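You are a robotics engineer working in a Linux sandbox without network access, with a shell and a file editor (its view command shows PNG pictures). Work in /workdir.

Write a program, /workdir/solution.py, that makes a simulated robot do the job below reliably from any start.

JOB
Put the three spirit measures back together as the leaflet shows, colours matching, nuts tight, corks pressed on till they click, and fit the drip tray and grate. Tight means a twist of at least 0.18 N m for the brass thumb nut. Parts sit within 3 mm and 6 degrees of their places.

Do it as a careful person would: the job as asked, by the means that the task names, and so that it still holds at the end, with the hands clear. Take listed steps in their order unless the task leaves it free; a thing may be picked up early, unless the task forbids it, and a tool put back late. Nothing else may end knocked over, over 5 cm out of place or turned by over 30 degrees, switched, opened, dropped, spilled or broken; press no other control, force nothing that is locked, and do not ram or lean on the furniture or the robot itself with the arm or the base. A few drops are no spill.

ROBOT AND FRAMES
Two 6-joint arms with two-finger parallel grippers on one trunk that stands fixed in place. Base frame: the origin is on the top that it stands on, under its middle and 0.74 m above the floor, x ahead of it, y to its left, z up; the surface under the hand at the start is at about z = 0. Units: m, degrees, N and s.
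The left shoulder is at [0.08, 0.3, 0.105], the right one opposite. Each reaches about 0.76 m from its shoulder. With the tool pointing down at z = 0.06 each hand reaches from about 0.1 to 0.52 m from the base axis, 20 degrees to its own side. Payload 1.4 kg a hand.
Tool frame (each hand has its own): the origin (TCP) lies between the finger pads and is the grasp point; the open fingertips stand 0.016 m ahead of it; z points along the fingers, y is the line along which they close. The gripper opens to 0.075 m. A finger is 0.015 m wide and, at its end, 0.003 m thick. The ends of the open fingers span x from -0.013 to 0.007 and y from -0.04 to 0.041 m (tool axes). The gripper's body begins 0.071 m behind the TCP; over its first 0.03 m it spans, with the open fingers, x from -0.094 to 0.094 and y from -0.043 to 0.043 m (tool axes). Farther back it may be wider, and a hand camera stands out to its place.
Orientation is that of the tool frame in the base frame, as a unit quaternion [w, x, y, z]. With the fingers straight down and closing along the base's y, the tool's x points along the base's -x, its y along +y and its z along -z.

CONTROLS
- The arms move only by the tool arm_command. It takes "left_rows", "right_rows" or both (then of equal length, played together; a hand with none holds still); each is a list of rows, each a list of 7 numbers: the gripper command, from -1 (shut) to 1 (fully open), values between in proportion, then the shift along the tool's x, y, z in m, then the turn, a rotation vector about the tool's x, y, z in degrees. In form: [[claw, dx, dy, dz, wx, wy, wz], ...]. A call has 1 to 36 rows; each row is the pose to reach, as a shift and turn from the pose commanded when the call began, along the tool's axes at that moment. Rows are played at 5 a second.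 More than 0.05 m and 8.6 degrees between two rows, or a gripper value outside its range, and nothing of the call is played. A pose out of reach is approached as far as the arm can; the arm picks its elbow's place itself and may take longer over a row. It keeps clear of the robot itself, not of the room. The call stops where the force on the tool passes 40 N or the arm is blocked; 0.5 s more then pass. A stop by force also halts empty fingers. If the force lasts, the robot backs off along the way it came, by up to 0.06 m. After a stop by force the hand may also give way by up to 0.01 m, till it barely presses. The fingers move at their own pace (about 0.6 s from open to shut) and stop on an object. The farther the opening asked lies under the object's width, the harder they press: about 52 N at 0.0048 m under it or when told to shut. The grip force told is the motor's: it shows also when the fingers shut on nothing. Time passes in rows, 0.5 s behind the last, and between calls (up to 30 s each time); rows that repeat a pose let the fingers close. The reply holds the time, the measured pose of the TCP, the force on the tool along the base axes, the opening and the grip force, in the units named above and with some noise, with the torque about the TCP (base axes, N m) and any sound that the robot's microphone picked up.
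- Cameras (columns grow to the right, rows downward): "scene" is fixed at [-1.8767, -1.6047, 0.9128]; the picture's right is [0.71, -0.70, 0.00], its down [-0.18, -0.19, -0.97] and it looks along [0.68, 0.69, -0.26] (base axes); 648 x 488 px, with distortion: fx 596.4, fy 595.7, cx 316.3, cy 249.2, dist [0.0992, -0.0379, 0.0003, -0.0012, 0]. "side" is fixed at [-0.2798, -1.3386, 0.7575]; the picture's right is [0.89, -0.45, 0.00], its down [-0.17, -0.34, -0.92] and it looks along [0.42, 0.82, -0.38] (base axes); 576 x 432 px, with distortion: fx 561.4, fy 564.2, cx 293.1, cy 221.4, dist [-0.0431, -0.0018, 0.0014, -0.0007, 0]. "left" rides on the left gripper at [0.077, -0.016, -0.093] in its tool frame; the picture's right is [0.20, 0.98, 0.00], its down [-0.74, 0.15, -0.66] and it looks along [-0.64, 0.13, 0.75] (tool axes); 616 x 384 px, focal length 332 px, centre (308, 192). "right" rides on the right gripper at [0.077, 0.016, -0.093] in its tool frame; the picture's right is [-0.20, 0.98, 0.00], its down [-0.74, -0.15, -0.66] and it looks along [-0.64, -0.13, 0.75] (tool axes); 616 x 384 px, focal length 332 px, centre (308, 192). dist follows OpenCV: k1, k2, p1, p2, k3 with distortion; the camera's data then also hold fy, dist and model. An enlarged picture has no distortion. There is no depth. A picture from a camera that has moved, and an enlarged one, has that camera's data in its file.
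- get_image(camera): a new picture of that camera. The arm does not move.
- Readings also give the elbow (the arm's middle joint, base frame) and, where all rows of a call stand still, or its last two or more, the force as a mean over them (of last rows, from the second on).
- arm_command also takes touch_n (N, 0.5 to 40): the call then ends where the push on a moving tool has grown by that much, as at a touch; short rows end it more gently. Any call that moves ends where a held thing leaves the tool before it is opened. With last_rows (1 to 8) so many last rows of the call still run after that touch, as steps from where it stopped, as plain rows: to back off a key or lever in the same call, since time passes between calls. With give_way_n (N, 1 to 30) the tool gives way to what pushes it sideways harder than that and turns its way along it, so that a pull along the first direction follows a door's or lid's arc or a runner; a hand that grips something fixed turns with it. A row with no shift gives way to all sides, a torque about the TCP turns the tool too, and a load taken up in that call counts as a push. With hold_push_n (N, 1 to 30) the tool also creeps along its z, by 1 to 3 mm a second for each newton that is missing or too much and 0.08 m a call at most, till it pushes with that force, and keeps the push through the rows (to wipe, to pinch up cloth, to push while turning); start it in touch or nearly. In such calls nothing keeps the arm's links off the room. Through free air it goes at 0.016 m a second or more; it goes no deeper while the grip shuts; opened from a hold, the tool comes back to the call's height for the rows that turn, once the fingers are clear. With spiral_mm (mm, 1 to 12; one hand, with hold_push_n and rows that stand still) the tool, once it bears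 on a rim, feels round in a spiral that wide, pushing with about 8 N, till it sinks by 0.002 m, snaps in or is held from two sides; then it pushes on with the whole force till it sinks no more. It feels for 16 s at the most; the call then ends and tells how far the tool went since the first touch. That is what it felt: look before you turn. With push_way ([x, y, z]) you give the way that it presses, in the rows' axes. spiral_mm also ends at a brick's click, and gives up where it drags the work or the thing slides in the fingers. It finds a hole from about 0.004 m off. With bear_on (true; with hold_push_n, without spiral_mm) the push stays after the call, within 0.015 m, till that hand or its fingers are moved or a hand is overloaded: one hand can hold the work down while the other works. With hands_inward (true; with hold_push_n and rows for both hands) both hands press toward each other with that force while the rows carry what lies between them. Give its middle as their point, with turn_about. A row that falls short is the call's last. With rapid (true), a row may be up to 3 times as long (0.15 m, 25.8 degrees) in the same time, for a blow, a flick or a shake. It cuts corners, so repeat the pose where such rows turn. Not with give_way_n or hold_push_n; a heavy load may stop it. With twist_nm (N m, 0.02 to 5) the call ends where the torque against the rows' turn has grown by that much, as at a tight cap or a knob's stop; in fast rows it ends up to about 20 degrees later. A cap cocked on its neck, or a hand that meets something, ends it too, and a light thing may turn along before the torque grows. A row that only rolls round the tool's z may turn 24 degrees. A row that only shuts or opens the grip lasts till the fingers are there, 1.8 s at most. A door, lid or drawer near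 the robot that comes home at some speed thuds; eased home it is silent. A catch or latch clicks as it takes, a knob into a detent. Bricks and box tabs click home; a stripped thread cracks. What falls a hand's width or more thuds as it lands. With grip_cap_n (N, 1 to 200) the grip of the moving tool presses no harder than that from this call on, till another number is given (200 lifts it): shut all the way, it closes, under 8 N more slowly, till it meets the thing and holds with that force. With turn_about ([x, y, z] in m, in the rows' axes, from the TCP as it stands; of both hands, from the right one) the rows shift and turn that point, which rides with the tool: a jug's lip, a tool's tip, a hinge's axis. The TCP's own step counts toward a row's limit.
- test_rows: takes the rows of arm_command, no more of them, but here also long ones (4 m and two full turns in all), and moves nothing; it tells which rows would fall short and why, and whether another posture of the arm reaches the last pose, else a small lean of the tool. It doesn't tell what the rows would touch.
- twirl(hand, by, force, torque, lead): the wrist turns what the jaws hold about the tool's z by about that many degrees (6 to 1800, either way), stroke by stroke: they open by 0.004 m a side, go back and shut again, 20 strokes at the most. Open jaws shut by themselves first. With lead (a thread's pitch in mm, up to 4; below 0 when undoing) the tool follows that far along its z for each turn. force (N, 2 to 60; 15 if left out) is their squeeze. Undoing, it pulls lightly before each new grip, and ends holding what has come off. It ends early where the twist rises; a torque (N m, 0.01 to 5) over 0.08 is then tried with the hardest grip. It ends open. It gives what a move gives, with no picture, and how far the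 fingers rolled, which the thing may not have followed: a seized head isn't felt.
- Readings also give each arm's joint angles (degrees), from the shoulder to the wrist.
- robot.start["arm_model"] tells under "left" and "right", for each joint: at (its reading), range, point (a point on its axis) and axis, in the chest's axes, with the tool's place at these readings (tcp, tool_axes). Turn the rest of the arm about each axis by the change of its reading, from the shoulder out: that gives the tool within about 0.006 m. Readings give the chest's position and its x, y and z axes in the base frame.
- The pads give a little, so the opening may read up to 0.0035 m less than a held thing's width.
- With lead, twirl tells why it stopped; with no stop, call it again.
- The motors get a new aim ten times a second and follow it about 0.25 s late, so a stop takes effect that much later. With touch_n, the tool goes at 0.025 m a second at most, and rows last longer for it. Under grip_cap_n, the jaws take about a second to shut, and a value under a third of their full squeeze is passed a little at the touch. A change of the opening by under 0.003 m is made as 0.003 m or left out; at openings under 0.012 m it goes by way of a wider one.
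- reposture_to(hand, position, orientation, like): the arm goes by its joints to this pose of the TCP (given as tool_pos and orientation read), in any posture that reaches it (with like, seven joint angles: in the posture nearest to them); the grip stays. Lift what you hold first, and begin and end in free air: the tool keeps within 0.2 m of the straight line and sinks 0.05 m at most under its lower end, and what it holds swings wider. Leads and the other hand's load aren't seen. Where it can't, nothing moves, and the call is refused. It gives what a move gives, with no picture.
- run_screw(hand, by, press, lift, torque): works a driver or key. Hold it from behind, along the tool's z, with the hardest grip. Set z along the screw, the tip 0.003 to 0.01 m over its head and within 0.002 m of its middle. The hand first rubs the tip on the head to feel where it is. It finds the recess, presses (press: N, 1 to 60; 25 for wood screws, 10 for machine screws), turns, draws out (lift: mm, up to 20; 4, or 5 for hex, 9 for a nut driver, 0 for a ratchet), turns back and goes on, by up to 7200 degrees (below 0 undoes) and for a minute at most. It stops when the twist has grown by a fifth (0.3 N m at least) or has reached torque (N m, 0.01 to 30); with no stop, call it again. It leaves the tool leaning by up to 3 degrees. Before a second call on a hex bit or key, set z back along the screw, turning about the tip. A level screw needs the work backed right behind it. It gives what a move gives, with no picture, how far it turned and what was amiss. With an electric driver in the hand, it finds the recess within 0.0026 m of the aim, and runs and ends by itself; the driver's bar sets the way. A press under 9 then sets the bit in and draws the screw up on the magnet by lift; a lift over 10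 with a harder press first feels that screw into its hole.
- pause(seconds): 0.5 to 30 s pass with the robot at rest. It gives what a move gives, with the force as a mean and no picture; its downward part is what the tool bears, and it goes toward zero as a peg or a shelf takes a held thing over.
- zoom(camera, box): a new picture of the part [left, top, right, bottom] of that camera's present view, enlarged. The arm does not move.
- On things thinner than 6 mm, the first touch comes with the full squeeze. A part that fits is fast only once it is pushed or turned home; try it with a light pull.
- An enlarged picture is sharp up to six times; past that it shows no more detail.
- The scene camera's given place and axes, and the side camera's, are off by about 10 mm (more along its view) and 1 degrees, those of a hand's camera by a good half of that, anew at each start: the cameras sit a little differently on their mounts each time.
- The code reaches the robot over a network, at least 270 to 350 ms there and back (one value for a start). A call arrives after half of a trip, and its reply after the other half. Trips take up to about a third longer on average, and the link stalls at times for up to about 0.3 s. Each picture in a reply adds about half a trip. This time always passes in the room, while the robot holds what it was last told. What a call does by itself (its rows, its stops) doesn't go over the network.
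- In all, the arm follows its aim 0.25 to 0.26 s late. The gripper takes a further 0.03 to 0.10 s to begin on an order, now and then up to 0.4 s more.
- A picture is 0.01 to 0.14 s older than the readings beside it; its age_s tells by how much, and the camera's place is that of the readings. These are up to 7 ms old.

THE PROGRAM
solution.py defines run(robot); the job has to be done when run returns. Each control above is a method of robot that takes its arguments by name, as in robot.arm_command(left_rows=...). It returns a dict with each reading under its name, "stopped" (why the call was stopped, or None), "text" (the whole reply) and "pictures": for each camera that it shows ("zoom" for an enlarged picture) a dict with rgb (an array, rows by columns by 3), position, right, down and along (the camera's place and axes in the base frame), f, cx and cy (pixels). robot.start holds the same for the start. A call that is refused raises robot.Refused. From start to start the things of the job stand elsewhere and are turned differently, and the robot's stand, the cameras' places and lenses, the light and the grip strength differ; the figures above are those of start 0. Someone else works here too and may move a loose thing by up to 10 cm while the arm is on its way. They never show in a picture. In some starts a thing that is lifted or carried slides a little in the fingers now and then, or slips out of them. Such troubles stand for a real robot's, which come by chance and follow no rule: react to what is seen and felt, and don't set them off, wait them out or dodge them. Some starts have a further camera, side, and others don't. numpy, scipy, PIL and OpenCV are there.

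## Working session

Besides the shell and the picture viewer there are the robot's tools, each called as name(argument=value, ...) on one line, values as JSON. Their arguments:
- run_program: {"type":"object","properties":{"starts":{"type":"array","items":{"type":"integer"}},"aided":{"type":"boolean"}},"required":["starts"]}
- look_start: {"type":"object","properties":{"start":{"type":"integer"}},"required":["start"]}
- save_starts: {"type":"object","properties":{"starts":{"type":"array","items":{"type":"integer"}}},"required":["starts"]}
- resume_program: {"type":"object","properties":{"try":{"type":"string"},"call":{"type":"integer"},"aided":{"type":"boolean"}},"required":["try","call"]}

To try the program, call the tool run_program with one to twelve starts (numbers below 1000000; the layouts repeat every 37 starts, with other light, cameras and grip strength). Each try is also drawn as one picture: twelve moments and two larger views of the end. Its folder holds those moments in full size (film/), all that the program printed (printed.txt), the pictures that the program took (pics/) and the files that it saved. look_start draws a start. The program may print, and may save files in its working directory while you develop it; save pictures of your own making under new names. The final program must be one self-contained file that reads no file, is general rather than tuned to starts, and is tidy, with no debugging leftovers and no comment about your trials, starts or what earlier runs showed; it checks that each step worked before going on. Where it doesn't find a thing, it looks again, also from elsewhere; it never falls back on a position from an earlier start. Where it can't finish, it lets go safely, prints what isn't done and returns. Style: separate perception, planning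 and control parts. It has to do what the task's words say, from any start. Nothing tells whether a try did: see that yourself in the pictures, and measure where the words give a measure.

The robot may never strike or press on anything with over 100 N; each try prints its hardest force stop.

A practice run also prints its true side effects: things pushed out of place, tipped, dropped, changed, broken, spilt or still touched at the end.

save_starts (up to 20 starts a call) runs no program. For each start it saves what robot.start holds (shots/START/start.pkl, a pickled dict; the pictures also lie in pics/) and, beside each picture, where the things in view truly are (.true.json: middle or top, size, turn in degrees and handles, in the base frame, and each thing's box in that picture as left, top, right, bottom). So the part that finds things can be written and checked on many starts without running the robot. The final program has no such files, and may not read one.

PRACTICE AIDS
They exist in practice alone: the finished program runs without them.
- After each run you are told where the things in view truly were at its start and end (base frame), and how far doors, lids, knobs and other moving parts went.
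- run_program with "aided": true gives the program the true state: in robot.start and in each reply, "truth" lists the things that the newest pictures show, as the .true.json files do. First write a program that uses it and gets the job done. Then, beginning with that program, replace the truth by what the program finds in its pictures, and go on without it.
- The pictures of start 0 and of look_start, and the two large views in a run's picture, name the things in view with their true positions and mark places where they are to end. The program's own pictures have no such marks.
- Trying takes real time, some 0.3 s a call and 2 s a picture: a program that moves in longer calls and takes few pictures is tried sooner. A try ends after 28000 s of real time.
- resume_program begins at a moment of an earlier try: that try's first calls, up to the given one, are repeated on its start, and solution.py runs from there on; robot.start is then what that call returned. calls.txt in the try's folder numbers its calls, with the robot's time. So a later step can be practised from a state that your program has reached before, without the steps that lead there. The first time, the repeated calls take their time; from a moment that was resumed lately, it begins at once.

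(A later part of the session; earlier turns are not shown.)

```bash
cd /workdir; cat src/work.py
```

```text
# ---------------------------------------------------------------- control: the job

ATTEMPTS = 10
NUT_SQUEEZE, TWIST_STOP, TIGHT = 50, 0.25, 0.32         # N, N m, N m
CORK_FORCES, CLICKS = np.arange(4, 33, 2), ('snap', 'click')


class Fitter(Scout):
    """Fits the parts in the leaflet's order."""

    def __init__(self, robot):
        super().__init__(robot)
        self.done, self.troubled, self.origins = [], False, []      # origins: where the held part lay before
        self.tried = {hand: [] for hand in HANDS}       # the grips of the present step

    # -- picking up and laying down

    def grip(self, part, move):
        """Goes to the part, looks at it once more and closes the fingers on it."""
        scene, arm, kind = self.scene, self.use(move.hand), part.kind
        width = float(kind.width_in(move.grasp))
        self.tried[arm.hand].append(part.pose @ move.grasp)
        arm.go(arm.posture_for(backed(part.pose @ move.grasp, STAND_OFF)), self.obstacles(), width + FINGER_ROOM)
        picture = arm.picture(part.middle, span_for(kind) + 0.01)
        seen = (fit_part(picture, kind, part.pose, 0.018) if kind.round
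                else seek_long([picture], kind, part.pose, LONG_RESTING if part in scene.loose else LONG_LEFT / 2, 0.018))
        note('take', kind.name, arm.hand, (seen.middle - part.middle) * 1000, round(seen.trust, 2))
        if seen.trust > 0.45:
            part.pose = seen.at_rest().pose
        elif part in scene.loose:
            raise Trouble(f'the {kind.name} is no longer there')
        tool = part.pose @ move.grasp
        arm.slide(backed(tool, 0.03))
        arm.settle(backed(tool, 0.03), 0.002)
        arm.slide(tool.raised(0.004))
        arm.settle(tool.raised(0.004), 0.001, 3)
        arm.slide(tool, 0.02)
        if arm.pose.p[2] > tool.p[2] + 0.009:
            raise Trouble(f'the fingers do not get down round the {kind.name}')
        arm.relax()
        arm.set_opening(0, grip_cap_n=kind.squeeze)
        note('gripped', arm.gap, arm.reply[arm.hand + '_grip_force'], arm.pose.offset_from(tool, tool.p)[:3] * 1000)
        if not max(0.0008, width - 0.006) < arm.gap < width + 0.004:
            raise Missed(f'the fingers did not close on the {kind.name}')
        off_middle = (arm.pose.inv() @ tool.p)[1]
        arm.held = arm.taken = Part(kind, Pose((0, -off_middle, 0)) @ arm.pose.inv() @ part.pose)

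    def let_go(self, **exceptions):
        arm = self.arm
        arm.relax()
        arm.set_opening(max(arm.gap, arm.held.kind.width_in(arm.held.pose.inv())) + RELEASE_ROOM, grip_cap_n=200)
        arm.held = None
        self.retreat(**exceptions)

    def lay_down(self, poses):
        """Lays the held part on the table in one of the poses."""
        arm = self.use(self.arm.hand)
        obstacles = self.obstacles()
        tool = plan_laying(arm.hand, arm.held, poses, obstacles)
        if tool is None:
            tool = plan_laying(arm.hand, arm.taken, self.origins + poses, obstacles)
        if tool is None:
            raise Trouble(f'there is no place to lay the {arm.held.kind.name}')
        arm.go(arm.posture_for(tool.raised(LIFT)), obstacles)
        arm.slide(tool.raised(0.012))
        arm.slide(tool.raised(-0.008), 0.02, touch_n=6)
        part = arm.carried.at_rest()
        note('laid', (arm.pose.p - tool.p) * 1000)
        self.scene.loose.append(part)
        self.let_go(without=part)

    def tip_over(self, part):
        """Pushes a long part that stands on its edge back onto its foot."""
        hand, tools = plan_tipping(self.scene, part)
        if hand is None:
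            raise Trouble(f'neither hand can tip the {part.kind.name} back')
        arm = self.use(hand)
        arm.go(arm.posture_for(tools[0]), self.obstacles(), FULL_OPENING)
        planned = part.pose.raised(part.kind.half_size[0] - part.middle[2])
        seen = seek_long([arm.picture()], part.kind, planned, LONG_RESTING)
        shift = (seen.middle - planned @ part.kind.middle) * (seen.trust > 0.3)
        note('tip', shift * 1000, round(seen.trust, 2))
        arm.set_opening(0)
        for tool in tools[1:]:
            arm.slide(tool.shifted(shift), 0.04)
        self.scene.loose.remove(part)
        self.look_for_fallen(part)

    def fetch(self, kind, place):
        """Takes such a part from the table in a way that lets it be fitted, if need be by laying it down between."""
        scene, awkward = self.scene, []
        for _ in range(6):
            part = self.find(kind, awkward)
            if not kind.round and not part.upright:
                self.tip_over(part)
                continue
            move = plan_move(scene, part, place, self.tried)
            if move is None:
                awkward.append(part)
                if not scene.missing([kind]) and len(awkward) == len(scene.candidates(kind)):
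                    break
                continue
            note('move', kind.name, move.hand, 'cost', round(move.cost, 2), 'lean', np.degrees(lean_of(move.grasp)).round(), move.relay and move.relay.p)
            self.grip(part, move)
            scene.loose.remove(part)
            self.origins = [part.pose.raised(-(part.pose @ kind.hull)[:, 2].min())] * (not scene.on_station(part.middle))
            self.arm.slide(self.arm.pose.raised(LIFT), 0.1)
            self.see_held()
            if move.relay is None:
                return
            self.lay_down([move.relay])
        raise Trouble(f'neither hand can get a useful grip on the {kind.name}')

    def retake(self, part, place):
        """Takes hold of a part that has not gone down into its place."""
        level = Part(part.kind, Pose(R=turn_between(part.pose.R[:, 2], UP) @ part.pose.R))
        level.pose = level.pose.shifted(part.middle - level.middle)
        move = plan_move(self.scene, level, place, self.tried)
        if move is None:
            raise Trouble(f'neither hand can get at the {part.kind.name}')
        note('retake', part.kind.name, move.hand, round(move.cost, 2), np.degrees(lean_of(move.grasp)).round())
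        try:
            self.grip(level, move)
        except Missed:
            if part.trust < 0.55:
                self.scene.fitted.remove((part.kind, place))
            raise
        self.scene.fitted.remove((part.kind, place))
        self.arm.slide(self.arm.pose.raised(0.01))
        self.see_held()

    # -- putting a held part in its place

    def bring(self, place):
        """Carries the held part to where its way in begins, and measures it against the station."""
        arm, kind, station = self.arm, self.arm.held.kind, self.scene.station
        grasp, start = Pose.stack([arm.held.pose.inv()]), way_in(arm.hand, kind, place, station)[0]
        cost = fitting_strain(arm.hand, kind, place, grasp, station, self.obstacles(bare=place))[:, 0]
        note('bring', round(cost.min(), 1))
        if not np.isfinite(cost.min()):
            raise Trouble(f'the {kind.name} sits too badly in the fingers')
        arm.go(arm.posture_for(tools_for(kind, start, grasp)[cost.argmin(), 0]), self.obstacles())
        if kind in TUBES.values():
            self.see_held()
        else:
            self.sight(place, (ROD_TOP[place] - goal_of(kind, place).p[2]) if kind.round else 0)
        if kind is RING or not kind.round:
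            self.reach(self.tool_for(way_in(arm.hand, kind, place, self.scene.station)[1]), place)
        if not kind.round:
            self.sight(place, 0)
            before, under = (self.tool_for(pose) for pose in way_in(arm.hand, kind, place, self.scene.station)[1:3])
            arm.settle(before, 0.0015)
            self.reach(under, place)
            note('under', arm.pose.offset_from(under, under.p)[:3] * 1000)

    def reach(self, tool, place):
        """Slides the held part on at its place, unless it sits so askew that the arm would strike something."""
        arm = self.arm
        if self.obstacles(bare=place).clearance(arm.hand, arm.posture_for(tool), hand_balls(arm.hand, arm.gap))[0] < -0.004:
            raise Trouble(f'the {arm.held.kind.name} sits too badly in the fingers')
        arm.slide(tool)

    def tool_for(self, goal):
        """The tool's pose that brings the held part to the goal, with the least turn its symmetries allow."""
        now, held = self.arm.carried.pose, self.arm.held
        if held.kind.round:
            R = turn_between(now.R[:, 2], goal.R[:, 2]) @ now.R
        else:
            R = max((goal @ held.kind.symmetries).R, key=lambda R: np.trace(R.T @ now.R))
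        return Pose(goal.p, R) @ held.pose.inv()

    def aim(self, place, height):
        """The tool's pose with the held part that high over its place."""
        return self.tool_for(self.scene.goal(self.arm.held.kind, place).raised(height))

    def height(self, place):
        return self.arm.carried.pose.p[2] - goal_of(self.arm.held.kind, place).p[2]

    def lowest_hold(self, place):
        """How far over its place the held part is when the hand can follow it no farther down the rod."""
        arm, kind = self.arm, self.arm.held.kind
        heights = np.arange(0, ROD_TOP[place] - goal_of(kind, place).p[2], 0.002)
        tools = Pose.stack([self.aim(place, height) for height in heights])
        gaps = self.obstacles(bare=place).clearance(arm.hand, inverse(arm.hand, tools.p, tools.R),
                                                    hand_balls(arm.hand, kind.width + RELEASE_ROOM))
        return heights[np.flatnonzero(np.r_[True, gaps[:-5] < 0.008])[-1]]

    def stir(self, tool, radius):
        """Moves the held part round in a spiral, out and in again, while it bears on something."""
        shares = np.linspace(0, 1, 30)[1:]
        self.arm.trace([tool.shifted(about(2, 6 * np.pi * share)[:, 0] * radius * np.sin(np.pi * share)) for share in shares])

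    def nestle(self, place, rim, end):
        """Works a long part down between its guides, from that height over its place to 'end'.

        One corner goes down first and is pushed against the guide at that end; then the front edge goes down and
        is pushed against the guides in front; then the back edge goes down. The grate's legs need the front only."""
        arm, kind = self.arm, self.arm.held.kind
        stages, spare = (NESTLING[4:], 0.008) if end > 0 else (NESTLING, 0.006 if kind is TRAY else 0.0045)
        stage = plan_nestling(self.scene, kind, place, self.aim(place, 0), spare)
        over, under = (stage(stages[0], height)[0] for height in (rim + 0.003, end - 0.005 * (end == 0)))
        self.reach(over, place)
        arm.settle(over, 0.0015, 3)
        arm.slide(under, 0.02)
        landed = arm.pose.p[2] - stage(stages[0], 0)[0].p[2]
        rows = [stage(values, landed - 0.0015) for before, after in zip(stages, stages[1:]) for values in np.linspace(before, after, 5)[1:]]
        note('  landed', round(landed * 1000, 1), truth_of(arm))
        arm.trace([row[0] for row in rows], [row[1:] for row in rows])
        note('  nestled', round(self.height(place) * 1000, 1), truth_of(arm))
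        if kind is GRATE and end == 0:
            self.sight(place, 0)
            note('  seated', self.scene.offset(arm.carried, place).p * 1000, np.array(self.scene.misfit(arm.carried, place)) * (1000, 1000, 57.3))
            arm.settle(self.aim(place, self.height(place)), 0.001, 2)

    def descend(self, place, end, radius=0.003):
        """Lowers the held part to that height over its place, stirring it where it catches. Tells whether it got there."""
        while True:
            height = max(end, self.height(place) - 0.015)
            tool = self.aim(place, height - 0.003)
            self.arm.slide(tool, 0.025)
            note('  down', round(height * 1000, 1), 'at', round(self.height(place) * 1000, 1), self.arm.pose.offset_from(tool, tool.p)[:2] * 1000, self.arm.force)
            if self.height(place) > height + 0.0035:
                self.stir(tool, radius)
                note('  stirred', round(self.height(place) * 1000, 1), self.arm.pose.offset_from(tool, tool.p)[:2] * 1000, self.arm.force)
            if self.height(place) > height + 0.004 or height == end:
                return self.height(place) <= height + 0.004

    def enter(self, place, rim, end):
        """Takes the held part past the rim that it meets at that height over its place, and on down to 'end'.

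        If it keeps catching, the other hand watches."""
        arm, kind = self.arm, self.arm.held.kind
        for attempt, radius in enumerate((0.003, 0.003, 0.003, 0.004, 0.005)):
            arm.slide(self.aim(place, rim + 0.006))
            if attempt > 1:
                self.watch(arm.carried.middle, 35)
            self.sight(place, rim)
            if not kind.round:
                return self.nestle(place, rim, end)
            tool = self.aim(place, rim + 0.003)
            self.reach(tool, place)
            arm.settle(tool)
            note('enter', round(rim * 1000, 1), arm.pose.offset_from(tool, tool.p)[:3] * 1000, np.degrees(arm.pose.offset_from(tool, tool.p)[3:]))
            if self.descend(place, max(end, self.lowest_hold(place)) if kind is FLOAT else end, radius):
                if end > 0.002 or kind is CORK:
                    return
                self.sight(place, 0)
                note('seated', np.array(self.scene.misfit(arm.carried, place)) * (1000, 1000, 57.3), self.scene.offset(arm.carried, place).p * 1000)
                if self.scene.misfit(arm.carried, place)[1] < end + 0.003:
                    return
        raise Trouble(f'the {kind.name} does not go down into its place')

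    def put_on(self, place):
        """Lowers the held part into its place, past those rims that still lie below it."""
        rims = rims_of(self.arm.held.kind, place)
        for arm in self.arms.values():
            arm.heard = ''
        if self.height(place) > rims[0][0] + 0.07 and not self.descend(place, rims[0][0] + 0.06):
            raise Trouble(f'the {self.arm.held.kind.name} does not go over the rod')
        for rim, end in rims:
            if self.height(place) > rim - 0.005 or rim == rims[-1][0]:
                self.enter(place, rim, end)

    def fit(self, kind, place):
        """One go at fitting a part, or at checking one that has been left at its place. Tells whether it sits right."""
        scene = self.scene
        if (kind, place) not in scene.fitted:
            try:
                self.fetch(kind, place)
            except NotFound:
                scene.fitted.append((kind, place))      # it may have fallen into its place
                raise
            self.bring(place)
        else:
            part = self.examine(kind, place)
            if part is None:
                scene.fitted.remove((kind, place))
                self.look_for_fallen(Part(kind, scene.goal(kind, place)))
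                return False
            if scene.sits_right(part, place):
                return True
            self.retake(part, place)
        self.put_on(place)
        scene.fitted.append((kind, place))
        self.let_go(bare=place)
        return False

    # -- nuts and corks

    def turn_nut(self, tools, stride):
        """One stroke with the nut in the fingers. Tells whether the twist rose to what counts as tight."""
        arm, at = self.arm, 0
        while at < len(tools) - 1:
            if not arm.trace(tools[at + stride::stride] + tools[-1:], twist_nm=TWIST_STOP):
                break
            at = max(at, int(np.argmax([np.trace(tool.R.T @ arm.pose.R) for tool in tools])))
            for at in range(at + 1, min(at + 7, len(tools))):
                arm.trace([tools[at]])
                note('  twist', at, arm.twist, arm.gap)
                if arm.twist > TIGHT:
                    return True
        return arm.twist > TIGHT

    def tighten(self, place):
        """Screws the nut down stroke by stroke, slowly toward the end, and lets go once it is tight."""
        hand, stroke = plan_stroke(self.scene, place)
        if len(stroke) < 8:
            raise Trouble(f'neither hand can turn the nut on the {place} rod')
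        arm, gap, middle, opening = self.use(hand), NUT_REST / 2, len(stroke) // 2, NUT.width + RELEASE_ROOM
        view = clear_view_in(self.scene, place, hand, stroke)
        note('strokes', hand, len(stroke) * 2.5, np.degrees(lean_of(stroke[0])).round(), view, middle)

        def tools(spare=0.0):
            return list((self.scene.goal(NUT, place) @ stroke).raised(max(gap - 0.001, 0.004) + spare))

        def swing(start, end):
            if start != end:
                arm.trace([tools(0.0015)[i] for i in (*range(start, end, 3 if end > start else -3), end, end)])
            return end

        arm.go(arm.posture_for(backed(tools(0.003)[view], 0.04)), self.obstacles(), opening)
        gap, at = self.nut_gap(place, gap), view
        arm.slide(tools(0.0015)[view])
        for count in range(int(3 * 2 * np.pi * NUT_REST / PITCH / STROKE_STEP / len(stroke))):
            if count % 4 == 1 or gap < 0.002:
                at = swing(at, view)
                gap = self.nut_gap(place, gap)
            slow = gap < 0.0012
            first, last = (max(0, middle - 17), min(len(stroke) - 1, middle + 17)) if slow else (0, len(stroke) - 1)
            swing(at, first)
            arm.settle(tools()[first], 0.002, 2)
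            arm.set_opening(0, grip_cap_n=NUT_SQUEEZE)
            tight = self.turn_nut(tools()[first:last + 1], 1 if slow else 3)
            note('turned', count, 'gap', round(gap * 1000, 1), 'twist', arm.twist, arm.gap, arm.force)
            arm.set_opening(opening)
            at = int(np.argmax([np.trace(tool.R.T @ arm.pose.R) for tool in tools()]))
            gap = max(0.0, gap - (at - first) * STROKE_STEP / (2 * np.pi) * PITCH)
            if tight:
                at = swing(at, view)
                gap = self.nut_gap(place, gap)
                if gap < 0.001:
                    self.retreat(bare=place)
                    return
        raise Trouble(f'the nut on the {place} rod does not come tight')

    def press(self, place):
        """Presses the cork down with the shut fingertips, harder and harder, until it has clicked."""
        scene = self.scene
        hand, tool = plan_press(scene, place)
        if hand is None:
            raise Trouble(f'neither hand can press the cork on the {place} rod')
        arm = self.use(hand)

        def over(height):
            return (scene.goal(CORK, place) @ tool).raised(CORK.height + height)

        arm.go(arm.posture_for(over(0.025)), self.obstacles(), 0.004)
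        scene.locate_station([arm.picture()], scene.goal(CORK, place).p)
        arm.slide(over(0.008))
        arm.settle(over(0.008))
        arm.slide(over(-0.002), 0.02)
        for force in CORK_FORCES:
            clicked = any(sound in arm.heard for sound in CLICKS)
            posture = arm.posture_for(over(max(arm.pose.p[2] - over(0).p[2], -0.006) - 0.001))
            arm.follow([posture + yielding(hand, posture, -force * UP)], 0.5)
            note('  push', force, round((arm.pose.p[2] - over(0).p[2]) * 1000, 1), arm.pose.offset_from(over(0), over(0).p)[:2] * 1000, arm.force, arm.heard)
            if clicked and force >= 16 or arm.pose.p[2] < over(-0.014).p[2]:
                break
        arm.follow([posture], 0.5)
        arm.slide(over(0.025))

    # -- when things go wrong

    def look_for_fallen(self, part):
        self.scene.fallen.add(part.kind)
        self.scene.dismissed = []
        self.look_at(part.middle * (1, 1, 0))

    def is_at(self, part, place):
        """Whether a part is round its rod, or over the plate and under the spouts."""
        aside, over, _ = self.scene.misfit(part, place)
        if part.kind.round:
            return aside < 0.016 and part.pose.p[2] < ROD_TOP[place] + 0.002
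        return aside < 0.03 and over < 0.03

    def recover(self, place):
        """Makes the hand that was at work empty and free again."""
        scene, arm = self.scene, self.arm
        if arm.held is None:
            if arm.opening == 0:
                arm.set_opening(arm.gap + RELEASE_ROOM, grip_cap_n=200)
            self.retreat()
            return
        part, kind = arm.carried, arm.held.kind
        lost = arm.gap < max(0.0008, kind.width_in(arm.held.pose.inv()) - 0.007) or 'left the tool' in arm.reply['text']
        if self.is_at(part, place) or lost and scene.misfit(part, place)[0] < 0.07:
            if (kind, place) not in scene.fitted:
                scene.fitted.append((kind, place))
            self.let_go(bare=place)
        elif lost:
            arm.held = None
            self.look_for_fallen(part)
        else:
            self.lay_down(free_poses(scene, kind, self.obstacles(), kind.rests if kind is CORK else kind.rests[:1]))

    def persist(self, attempt, place):
        """Repeats an attempt until it tells of success."""
        reason = 'it did not succeed'
        for _ in range(ATTEMPTS):
            try:
                if self.troubled:
                    self.recover(place)
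                    self.troubled = False
                if attempt():
                    return
            except Trouble as trouble:
                note('TROUBLE', trouble)
                reason, self.troubled = trouble, True
        raise Trouble(reason)

    # -- the whole job

    def advance(self, kind, place):
        """Does what comes next for a part, and tells whether it is finished."""
        if not self.fit(kind, place):
            return False
        if kind is NUT:
            self.tighten(place)
        if kind is CORK and not any(sound in arm.heard for arm in self.arms.values() for sound in CLICKS):
            self.press(place)
            return False
        return True

    def work(self):
        if self.scene.room is None:
            self.survey()
            for kind in TUBES.values():
                if self.scene.missing([kind]):
                    self.persist(lambda: self.find(kind), kind.colour)
            keep(self, 'survey')
        for kind, place in STEPS[len(self.done):]:
            self.persist(lambda: self.advance(kind, place), place)
            self.done.append((kind, place))
            self.tried = {hand: [] for hand in HANDS}
            keep(self, f'{kind.name} {place}')

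    def set_down(self):
        """Lowers the held part until it meets something, and lets go of it there."""
        arm = self.arm
        for _ in range(8):
            if arm.slide(arm.pose.raised(-0.04), 0.025, touch_n=6):
                break
        self.let_go()

    def finish(self):
        """Leaves the hands empty and clear of the work, as far as that can be done."""
        place = STEPS[min(len(self.done), len(STEPS) - 1)][1]
        for action in (lambda: (self.arm.held or self.troubled) and self.recover(place), lambda: self.arm.held and self.set_down(),
                       lambda: self.park(self.other), lambda: self.park(self.arm)):
            try:
                action()
            except Trouble as trouble:
                print(f'While clearing the hands: {trouble}.')


def run(robot):
    fitter = Fitter(robot)
    try:
        fitter.work()
    except Trouble as trouble:
        left = ', '.join(f'{kind.name} ({place})' for kind, place in STEPS[len(fitter.done):])
        print(f'Stopped, because {trouble}. Not done: {left}.')
    fitter.finish()
```

```bash
cd /workdir; cat src/look.py src/scene.py
```

```text
# ---------------------------------------------------------------- control: moving and looking

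SURVEY = [(yaw, -25, -3, 84, 40, 105) for yaw in (-20, 10, 40, 80, -55, -95, -135)]
REAR_SURVEY = [(yaw, -25, -3, 84, -40, -105) for yaw in (-100, -142)] + [(115, -32, 0, 84, 40, 105), (125, -40, 12, 84, -20, -80)]
HELD = np.array([0.003, 0.0007, 0.003, 0.015, 0.08, 0.03])      # how far a part may sit from where it was (tool axes)
SEATED = np.array([0.002, 0.002, 0.01, 0.04, 0.04, 0.05])      # and from the place where it was left


def span_for(kind):
    """How much an enlarged picture of such a part shows."""
    return 1.3 * max(kind.height, 2 * kind.half_size[0]) + 0.02 if kind.round else 0.5


class Scout:
    """Moves and looks with one arm at a time, while the other waits out of the way or watches."""

    def __init__(self, robot):
        self.scene = Scene()
        self.arms = {hand: Arm(robot, hand, self.scene.calibration) for hand in HANDS}
        self.arm = self.arms['left']

    @property
    def other(self):
        return self.arms[other_than(self.arm.hand)]

    def obstacles(self, arm=None, **exceptions):
        hand = (arm or self.arm).hand
        return obstacles_in(self.scene, hand, beside=self.arms[other_than(hand)], **exceptions)

    def park(self, arm):
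        if not arm.parked:
            arm.go(mirrored(arm.hand, PARKED), self.obstacles(arm))

    def use(self, hand):
        """Puts that arm to work, with the other out of the way."""
        self.park(self.arms[other_than(hand)])
        self.arm = self.arms[hand]
        return self.arm

    def retreat(self, distance=0.045, **exceptions):
        arm = self.arm
        tool = plan_retreat(arm.hand, arm.pose, self.obstacles(**exceptions), arm.balls, distance)
        if tool is not None:
            arm.slide(tool, 0.1)

    @staticmethod
    def rise(arm):
        """From the start, straight up and back, before anything is known about the table."""
        x, y, z = arm.commanded.p
        arm.play([Pose((x - 0.0008 * lean, y, max(z, 0.13 + 0.0046 * lean)), tool_axes(0, np.radians(lean)))
                  for lean in (1, 6, 11, 16, 22, 28, 34, 40)])
        arm.fix_command()
        arm.follow([mirrored(arm.hand, PARKED)])

    def find_mount(self):
        arm = self.arm
        for posture in SURVEY[:3]:
            arm.follow([mirrored(arm.hand, posture)])
            picture = arm.picture(arm.pose @ (0, 0, 0.005), 0.065)
            picture.camera, picture.blocked[:] = nominal_mount(arm.hand), 0
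            mount = fit_mount(arm.hand, [picture])
            if mount is not None:
                self.scene.calibration.mounts[arm.hand] = mount
                return
        raise Trouble(f'the {arm.hand} camera does not make out its fingers')

    def sweep(self, postures):
        """Wide pictures from those of the postures that can be reached."""
        arm, pictures = self.arm, []
        for posture in postures:
            obstacles, posture = self.obstacles(), mirrored(arm.hand, posture)
            if obstacles.clearance(arm.hand, posture, hand_balls(arm.hand, 0))[0] > 0.02:
                arm.go(posture, obstacles, 0)
                pictures.append(arm.picture())
        return pictures

    def survey(self):
        """Finds the station, where the hands truly are, the loose parts and the room."""
        scene, views = self.scene, {}
        for arm in self.arms.values():
            self.rise(arm)
        for hand in HANDS:
            self.use(hand)
            self.find_mount()
            views[hand] = self.sweep(SURVEY)
        found = {hand: find_station(views[hand]) for hand in HANDS}
        nearer, farther = sorted(HANDS, key=lambda hand: -found[hand][0])
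        if found[nearer][0] < 0.45:
            raise Trouble('the station is nowhere to be seen')
        scene.calibration.place_station(found[nearer][1])
        for hand in (nearer, farther):
            for view in clearest(views[hand], scene.station @ corners_of(BEAM_LOW, BEAM_HIGH), 2):
                scene.calibration.moved(hand, 0.1)
                scene.correct([view])
                scene.locate_station([view])
        views = views[nearer] + views[farther]
        scene.correct(views)
        scene.take_in(views)
        scene.room = Room(scene.station)
        scene.room.take_in(views, scene.loose)
        for hand in HANDS[::-1]:
            self.use(hand)
            self.calibrate()

    def view_from(self, point, distance, elevation, turn, length=np.zeros(3)):
        """Brings the camera to see a point from that far and high, if it can.

        It looks from the arm's side, or from the station's front for a thing of some length, turned by so much."""
        arm, obstacles = self.arm, self.obstacles()
        side = -self.scene.station.R[:, 0] if length.any() else ARM_BASE[arm.hand] - point
        posture, cost = view_posture(arm.hand, point, arm.posture, obstacles, distance, elevation, heading_of(side) + turn, length=length)
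        note('view', arm.hand, turn, round(cost, 1))
        if posture is not None:
            arm.go(posture, obstacles, FULL_OPENING)
        return posture is not None

    def watch(self, point, elevation):
        """Brings the other hand's camera to see a point across the working hand's line of sight, if it can."""
        watcher, obstacles = self.other, self.obstacles(self.other)
        if watcher.parked:
            posture, cost = view_posture(watcher.hand, point, watcher.posture, obstacles, 0.28, elevation, across=unit(self.arm.eye - point))
            note('watch', round(cost, 1))
            if posture is not None:
                watcher.go(posture, obstacles, FULL_OPENING)
                self.scene.locate_station([self.side_picture(point)], point)

    def side_picture(self, point, span=None):
        """The watching hand's picture, with the working arm marked where it hides the point or what is before it."""
        arm, picture = self.arm, self.other.picture(span and point, span)
        centres, radii = arm_balls(arm.hand, arm.posture[None], hand_balls(arm.hand, arm.gap))
        picture.block_balls(centres[0], radii, np.linalg.norm(point - picture.camera.p) + (span / 4 if span else np.inf))
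        return picture

    def calibrate(self):
        """Looks at the station from several sides, to learn how this arm strays from its readings."""
        for turn, elevation in ((0.7, 45), (-0.6, 45), (0, 32)):
            if self.view_from(self.scene.station @ (0, 0, 0.1), 0.3, elevation, turn):
                self.scene.locate_station([self.arm.picture()])

    def look_at(self, point, seed=0, length=np.zeros(3)):
        """Brings a camera over the point and updates the parts there. Tells whether one could get there."""
        options = [(*view_posture(hand, point, arm.posture, obstacles_in(self.scene, hand), length=length, seed=seed), hand)
                   for hand, arm in self.arms.items()]
        posture, _, hand = min(options, key=lambda option: option[1] + 4 * np.linalg.norm(point - ARM_BASE[option[2]]))
        if posture is not None:
            self.use(hand).go(posture, self.obstacles(), FULL_OPENING)
            self.scene.take_in([self.arm.picture()])
        return posture is not None

    def inspect(self, part, seed):
        """A close look at a spotted part. Returns what is there, or None."""
        scene, part.sure = self.scene, False
        reached = self.look_at(part.middle, seed, part.length)
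        there = [other for other in scene.loose if overlap(part, other) and other.kind in relatives(part.kind) and not other.sure]
        scene.loose = [other for other in scene.loose if other not in there]
        kinds = scene.missing(relatives(part.kind)) or [part.kind]
        if reached and there:
            span = span_for(part.kind) + 0.01 if part.kind in OPAQUE else 0.16 if part.kind.round else 0.2
            seen = identify(scene.without_station(self.arm.picture(there[0].middle, span)), there[0], kinds)
            note('inspect', part.kind.name, '->', seen.kind.name, seen.middle, seen.pose.R[:, 2], round(seen.trust, 2))
            if seen.trust > 0.5:
                scene.confirm(seen)
                return seen
        note('not there', part.kind.name, part.middle, reached, len(there))
        scene.dismissed += there
        return None

    def search(self):
        """Looks farther and farther afield, yielding after each look."""
        scene = self.scene
        for part in scene.dismissed[-2:]:
            scene.dismissed = []
            yield self.look_at(part.middle, seed=99)
        for y in (0.06, -0.06):
            scene.dismissed = []
            yield self.look_at(scene.station @ (0.085, y, 0))
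        for postures, hand in itertools.product((REAR_SURVEY, SURVEY), HANDS):
            self.use(hand)
            views, scene.dismissed = self.sweep(postures), []
            scene.take_in(views)
            scene.room.take_in(views, scene.loose)
            yield True

    def find(self, kind, but=()):
        """A loose part of this kind, freshly seen from near, but none of those given."""
        search = self.search()
        for look in range(40):
            spotted = [part for part in self.scene.candidates(kind) if part not in but]
            if spotted:
                part = self.inspect(spotted[0], look)
                if part and part.kind is kind:
                    return part
            elif next(search, None) is None:
                break
        raise NotFound(f'no {kind.name} is to be found')

    def see_held(self, picture=None):
        """Measures how the part sits in the fingers; if it has slid, it is sought farther off."""
        arm = self.arm
        kind, tool, guess = arm.held.kind, arm.pose, arm.carried.pose
        picture = picture or arm.picture(guess @ kind.middle, span_for(kind))
        axes, pads = np.kron(np.eye(2), tool.R), tool @ PADS
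        anchor = guess if kind.round else tool @ arm.taken.pose
        fit = fit_shape([picture], kind.shape, anchor, axes @ np.diag(HELD ** 2) @ axes.T, pads, 0.006, [guess])
        if likeness(picture, kind, fit) < 0.62:
            starts = [guess.nudged(np.r_[0, 0, 0, tool.R[:, 1] * turn], pads) for turn in np.radians(np.arange(-45, 46, 5))]
            other = fit_shape([picture], kind.shape, anchor, axes @ np.diag((3 * HELD) ** 2) @ axes.T, pads, 0.014, starts)
            fit = other if likeness(picture, kind, other) > likeness(picture, kind, fit) + 0.04 else fit
        x = (tool.inv() @ fit.pose).offset_from((arm.held if kind.round else arm.taken).pose, PADS); note('  held', kind.name, x[:3] * 1000, np.degrees(x[3:]), round(likeness(picture, kind, fit), 2), fit.count, 'gap', arm.gap)
        if likeness(picture, kind, fit) < 0.35:
            raise Trouble(f'the {kind.name} does not show in the fingers')
        arm.held = Part(kind, tool.inv() @ fit.pose)

    def sight(self, place, height):
        """Measures the held part, and the station where the part's foot will be at that height over its place."""
        arm, kind = self.arm, self.arm.held.kind
        point = self.scene.goal(kind, place).raised(height).p
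        close = arm.picture((point + arm.carried.middle) / 2, span_for(kind) + 0.02)
        self.see_held(close)
        pictures = [close] if close.f < 1.3 * arm.lens['f'] else [arm.picture(), close]
        self.scene.locate_station([picture.without(arm.carried.pose @ kind.hull, grow=0.0005) for picture in pictures], point)
        if not self.other.parked:
            self.see_from_aside(close, point)

    def see_from_aside(self, close, point):
        """Measures the held part with both cameras: the watching one tells how far it is from the other."""
        arm, part = self.arm, self.arm.carried
        side = self.side_picture(part.middle, span_for(part.kind) + 0.04)
        located = self.scene.locate_station([side.without(part.pose @ part.kind.hull, grow=0.002)], point)
        self.scene.correct([side, close])
        part, sight, spread = arm.carried, unit(part.middle - arm.eye), np.diag([0.0015] * 3 + [0.03] * 3) ** 2
        spread[:3, :3] += 0.006 ** 2 * np.outer(sight, sight)
        seen = fit_part(side, part.kind, part.pose, 0.012, spread, (0,) if part.kind.round else (0, -1.5, 1.5), [close])
        x = seen.pose.offset_from(part.pose, part.middle); note('  aside', x[:3] * 1000, np.degrees(x[3:]), round(seen.trust, 2), located)
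        if located and seen.trust > 0.4:
            arm.held = Part(part.kind, arm.pose.inv() @ seen.pose)

    def picture_of_place(self, kind, place, height=0.0, span=None, aside=False):
        """A close picture of a part's place. Its camera is corrected by what shows of the station round the part."""
        scene, goal = self.scene, self.scene.goal(kind, place)
        picture = (self.side_picture if aside else self.arm.picture)(goal.raised(height) @ kind.middle, span or span_for(kind) + 0.04)
        scene.locate_station([picture.without(np.vstack([goal @ kind.hull, goal.raised(height) @ kind.hull]), grow=0.002)], goal.p)
        scene.correct([picture])
        return picture

    def looks_at_round(self, kind, place):
        """Yields the part that was left at its place, as it shows from where the hands are and then from elsewhere."""
        scene, height, highest = self.scene, NUT_REST * (kind is NUT), rims_of(kind, place)[0][0] + 0.012
        pictures = [self.picture_of_place(kind, place, height, aside=aside) for aside in (True, False)[int(self.other.parked):]]
        yield fit_part(pictures[0], kind, scene.goal(kind, place).raised(height), 0.012, SEATED, others=pictures[1:])
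        for hand, turn in itertools.product((self.arm.hand, self.other.hand), (0.6, -0.6)):
            self.use(hand)
            if self.view_from(scene.goal(kind, place).raised(highest / 2) @ kind.middle, 0.2, 35, turn):
                picture = self.picture_of_place(kind, place, highest / 2, span_for(kind) + 0.04 + highest)
                yield seek_over(picture, kind, scene.goal(kind, place), highest)

    def looks_at_long(self, kind, place):
        """Yields the long part that was left at its place, each time from two views of all of it and of its ends."""
        scene, earlier = self.scene, []
        for hand, (turn, elevation) in itertools.product((self.arm.hand, self.other.hand), ((0.6, 42), (-0.4, 72))):
            arm, goal = self.use(hand), scene.goal(kind, place)
            if self.view_from(goal @ kind.middle, 0.22, elevation, turn, goal.R[:, 1]):
                pictures = [arm.picture()] + [arm.picture(goal @ (0, y, 0.01), 0.1) for y in (0.08, -0.08)]
                scene.locate_station([picture.without(goal @ TRAY.hull, grow=0.001) for picture in pictures], goal.p)
                scene.correct(pictures)
                if earlier:
                    yield seek_long(pictures + earlier, kind, scene.goal(kind, place), LONG_LEFT, 0.03)
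                earlier = pictures

    def examine(self, kind, place):
        """The part that was left at its place, as it sits there, or None. It takes two clear looks to find fault."""
        scene, seen = self.scene, []
        for look, part in enumerate((self.looks_at_round if kind.round else self.looks_at_long)(kind, place)):
            note('check', kind.name, place, np.array(scene.misfit(part, place)) * (1000, 1000, 57.3), scene.offset(part, place).p * 1000, round(part.trust, 2))
            if part.trust > 0.5 and scene.sits_right(part, place):
                return part
            seen.append(part)
            if look > 0 and sum(part.trust > 0.55 for part in seen) > 1:
                break
        return max((part for part in seen if part.trust > 0.4), key=lambda part: part.trust, default=None)

    def nut_gap(self, place, guess):
        """How far the nut is over its head."""
        picture, spread = self.picture_of_place(NUT, place, guess, 0.06), [0.002, 0.002, 0.004, 0.02, 0.02, 0.02]
        goals = [self.scene.goal(kind, place) for kind in (NUT, HEADS[place])]
        nut = fit_part(picture, NUT, goals[0].raised(guess), 0.007, spread)
        head = fit_part(picture.without(nut.pose @ NUT.hull), HEADS[place], goals[1], 0.006, spread)
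        note('  gap', np.array([(nut.pose.p - goals[0].p)[2], (head.pose.p - goals[1].p)[2]]) * 1000, round(nut.trust, 2), round(head.trust, 2))
        if nut.trust < 0.35:
            raise Trouble(f'the nut does not show on the {place} rod')
        return (nut.pose.p - goals[0].p)[2] - (head.pose.p - goals[1].p)[2] * (head.trust > 0.35)


# ---------------------------------------------------------------- perception: what is where

KIT_RADIUS = 0.64           # farther from the station, things belong to other jobs


def overlap(one, other):
    """Whether two sightings claim the same place."""
    if one.kind.round and other.kind.round:
        return np.linalg.norm((one.middle - other.middle)[:2]) < 0.03
    a, b = ((part.pose @ part.kind.cells)[:, :2] for part in (one, other))
    return np.linalg.norm(a[:, None] - b, axis=2).min() < 0.008


def is_gone(picture, part):
    """Whether the picture shows bare table where an opaque part was."""
    shown = picture.shows(picture.project(part.pose @ part.kind.hull)).mean()
    if part.kind in TUBES.values() or shown < (1 if part.kind.round else 0.5):
        return False
    return bare_mask(picture)[outline_mask(picture, part.kind, part.pose, 0.004)].mean() > 0.95


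class Scene:
    """The station with what is fitted to it, the loose parts and the room."""

    def __init__(self):
        self.calibration = Calibration()
        self.fitted = []                # kind, place
        self.loose = []
        self.dismissed = []             # sightings that a close look did not bear out
        self.fallen = set()             # kinds that may lie toppled
        self.room = None

    @property
    def station(self):
        return self.calibration.station

    def goal(self, kind, place):
        return self.station @ goal_of(kind, place)

    def station_shape(self):
        shape = base_shape()
        for kind, place in self.fitted:
            shape.include(kind.shape, goal_of(kind, place).p, weight=0.35 * kind.round)
        return shape

    def locate_station(self, pictures, pivot=None):
        """Fits the station to pictures from one posture, learns from that and corrects their cameras."""
        calibration, hand, reading = self.calibration, pictures[0].hand, pictures[0].reading
        pivot = self.station @ (0, 0, 0.1) if pivot is None else pivot
        spread, shape = calibration.spread(hand, reading, pivot), self.station_shape()
        doubt = np.sqrt(np.diag(spread))
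        turns = (0, -3, 3, -6, 6) if doubt[5] > 0.025 else (0,)
        fit = fit_shape(pictures, shape, self.station, spread, pivot, min(0.08, 3 * doubt[:3].max() + 0.002),
                        turned_about(self.station, pivot, turns), np.clip(doubt[:3].max(), 0.0015, 0.006))
        found = fit.support > (0.5 if doubt[:3].max() > 0.005 else 0.45) and fit.count > 40
        note('  station', hand, 'doubt', doubt[:3] * 1000, 'shift', fit.pose.offset_from(self.station, pivot) * np.repeat((1000, 57.3), 3), round(fit.support, 2), fit.count)
        if found:
            calibration.learn(hand, reading, fit)
            self.correct(pictures)
        return found

    def correct(self, pictures):
        for picture in pictures:
            picture.camera = self.calibration.camera(picture.hand, picture.reading)

    def on_station(self, point):
        local = (self.station.inv() @ point)[:2]
        return (local > PLATE_LOW[:2]).all() and (local < PLATE_HIGH[:2]).all()

    def without_station(self, picture):
        """A copy of the picture in which the station and the trunk count as hidden.

        Once a part has fallen, the station's plate counts as a piece of the table."""
        rods = [corners_of((-0.005, y - 0.005, 0.07), (0.005, y + 0.005, ROD_TOP[colour])) for colour, y in ROD_Y.items()]
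        bodies = [corners_of(BEAM_LOW, BEAM_HIGH), *rods] + [goal_of(kind, place) @ kind.hull for kind, place in self.fitted]
        picture = picture.without(corners_of((-0.035, -0.035, 0), (0.035, 0.035, 0.1)), *(self.station @ body for body in bodies))
        covered = picture.without(self.station @ corners_of(PLATE_LOW, PLATE_HIGH))
        if not any(kind.round for kind in self.fallen):
            return covered
        plate = (covered.blocked > picture.blocked) & (np.linalg.norm(picture.tint - GREY, axis=2) < 0.2)
        picture.tint = picture.tint * ~plate[..., None]
        return picture

    def missing(self, kinds):
        """Those of the kinds of which not all parts are fitted or have been seen from near."""
        known = [kind for kind, _ in self.fitted] + [part.kind for part in self.loose if part.sure]
        return [kind for kind in kinds if known.count(kind) < NEEDED[kind]]

    def sightings_in(self, pictures):
        tubes, found = self.missing(TUBES.values()), []
        for picture in pictures:
            for part in opaque_parts(picture) + (tube_parts(picture, tubes, self.fallen & set(tubes)) if tubes else []):
                part.trust *= min(1.0, 0.4 / np.linalg.norm(part.middle - picture.camera.p))
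                found.append(part)
        for hand in {picture.hand for picture in pictures if self.missing((TRAY, GRATE))}:
            found += long_parts([picture for picture in pictures if picture.hand == hand], self.fallen & {TRAY, GRATE})
        return [part.at_rest() for part in found
                if (part.kind in self.fallen or not self.on_station(part.middle))
                and np.linalg.norm(part.middle - self.station.p) < KIT_RADIUS
                and not any(overlap(part, other) and other.kind in relatives(part.kind) for other in self.dismissed)]

    def take_in(self, pictures):
        """Brings the list of loose parts up to date with wide pictures."""
        pictures = [self.without_station(picture) for picture in pictures]
        self.loose = [part for part in self.loose if not any(is_gone(picture, part) for picture in pictures)]
        fresh = []
        for part in sorted(self.sightings_in(pictures), key=lambda part: -part.trust):
            same = [other for other in self.loose if other.sure and overlap(part, other)]
            if not same and not any(overlap(part, other) for other in fresh):
                fresh.append(part)
        self.loose = fresh + [part for part in self.loose if not any(overlap(part, other) for other in fresh)]

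    def confirm(self, part):
        """Takes in a part that was seen from near. Once all of a sort are known, other sightings of it were false."""
        part.sure = True
        self.loose = [other for other in self.loose if not overlap(part, other)] + [part]
        self.loose = [other for other in self.loose if other.sure or self.missing(relatives(other.kind))]

    def candidates(self, kind):
        """The loose parts that are or may be of this kind, the likeliest first."""
        parts = [part for part in self.loose if part.kind is kind or part.kind in relatives(kind) and not part.sure]
        return sorted(parts, key=lambda part: (part.kind is not kind, 0.5 * np.linalg.norm(part.middle - self.station.p) - part.trust))

    def offset(self, part, place):
        """A part's pose in the frame of its place; of its symmetries, the least turned."""
        poses = self.goal(part.kind, place).inv() @ part.pose @ part.kind.symmetries
        return poses[np.trace(poses.R, axis1=1, axis2=2).argmax()]

    def misfit(self, part, place):
        """How far a part is from its place: sideways and, at its highest, in height (m); and its tilt (radians)."""
        offset, middle = self.offset(part, place), part.kind.middle
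        points = middle[None] if part.kind.round else part.kind.hull[::2]
        return (np.linalg.norm((offset @ middle - middle)[:2]), (offset @ points - points)[:, 2].max(),
                np.arccos(offset.R[2, 2].clip(-1, 1)))

    def sits_right(self, part, place):
        """Whether a part is in its place; a nut or a cork may still have to be driven home."""
        aside, over, tilt = self.misfit(part, place)
        spare = 0.009 if part.kind in (NUT, CORK) else 0.0
        most_aside, most_over = {TRAY: (0.004, 0.0024), GRATE: (0.0028, 0.0022)}.get(part.kind, (0.0032, 0.003 + spare))
        return aside < most_aside and -0.004 < over < most_over and tilt < np.radians(9 if spare else 6)
```

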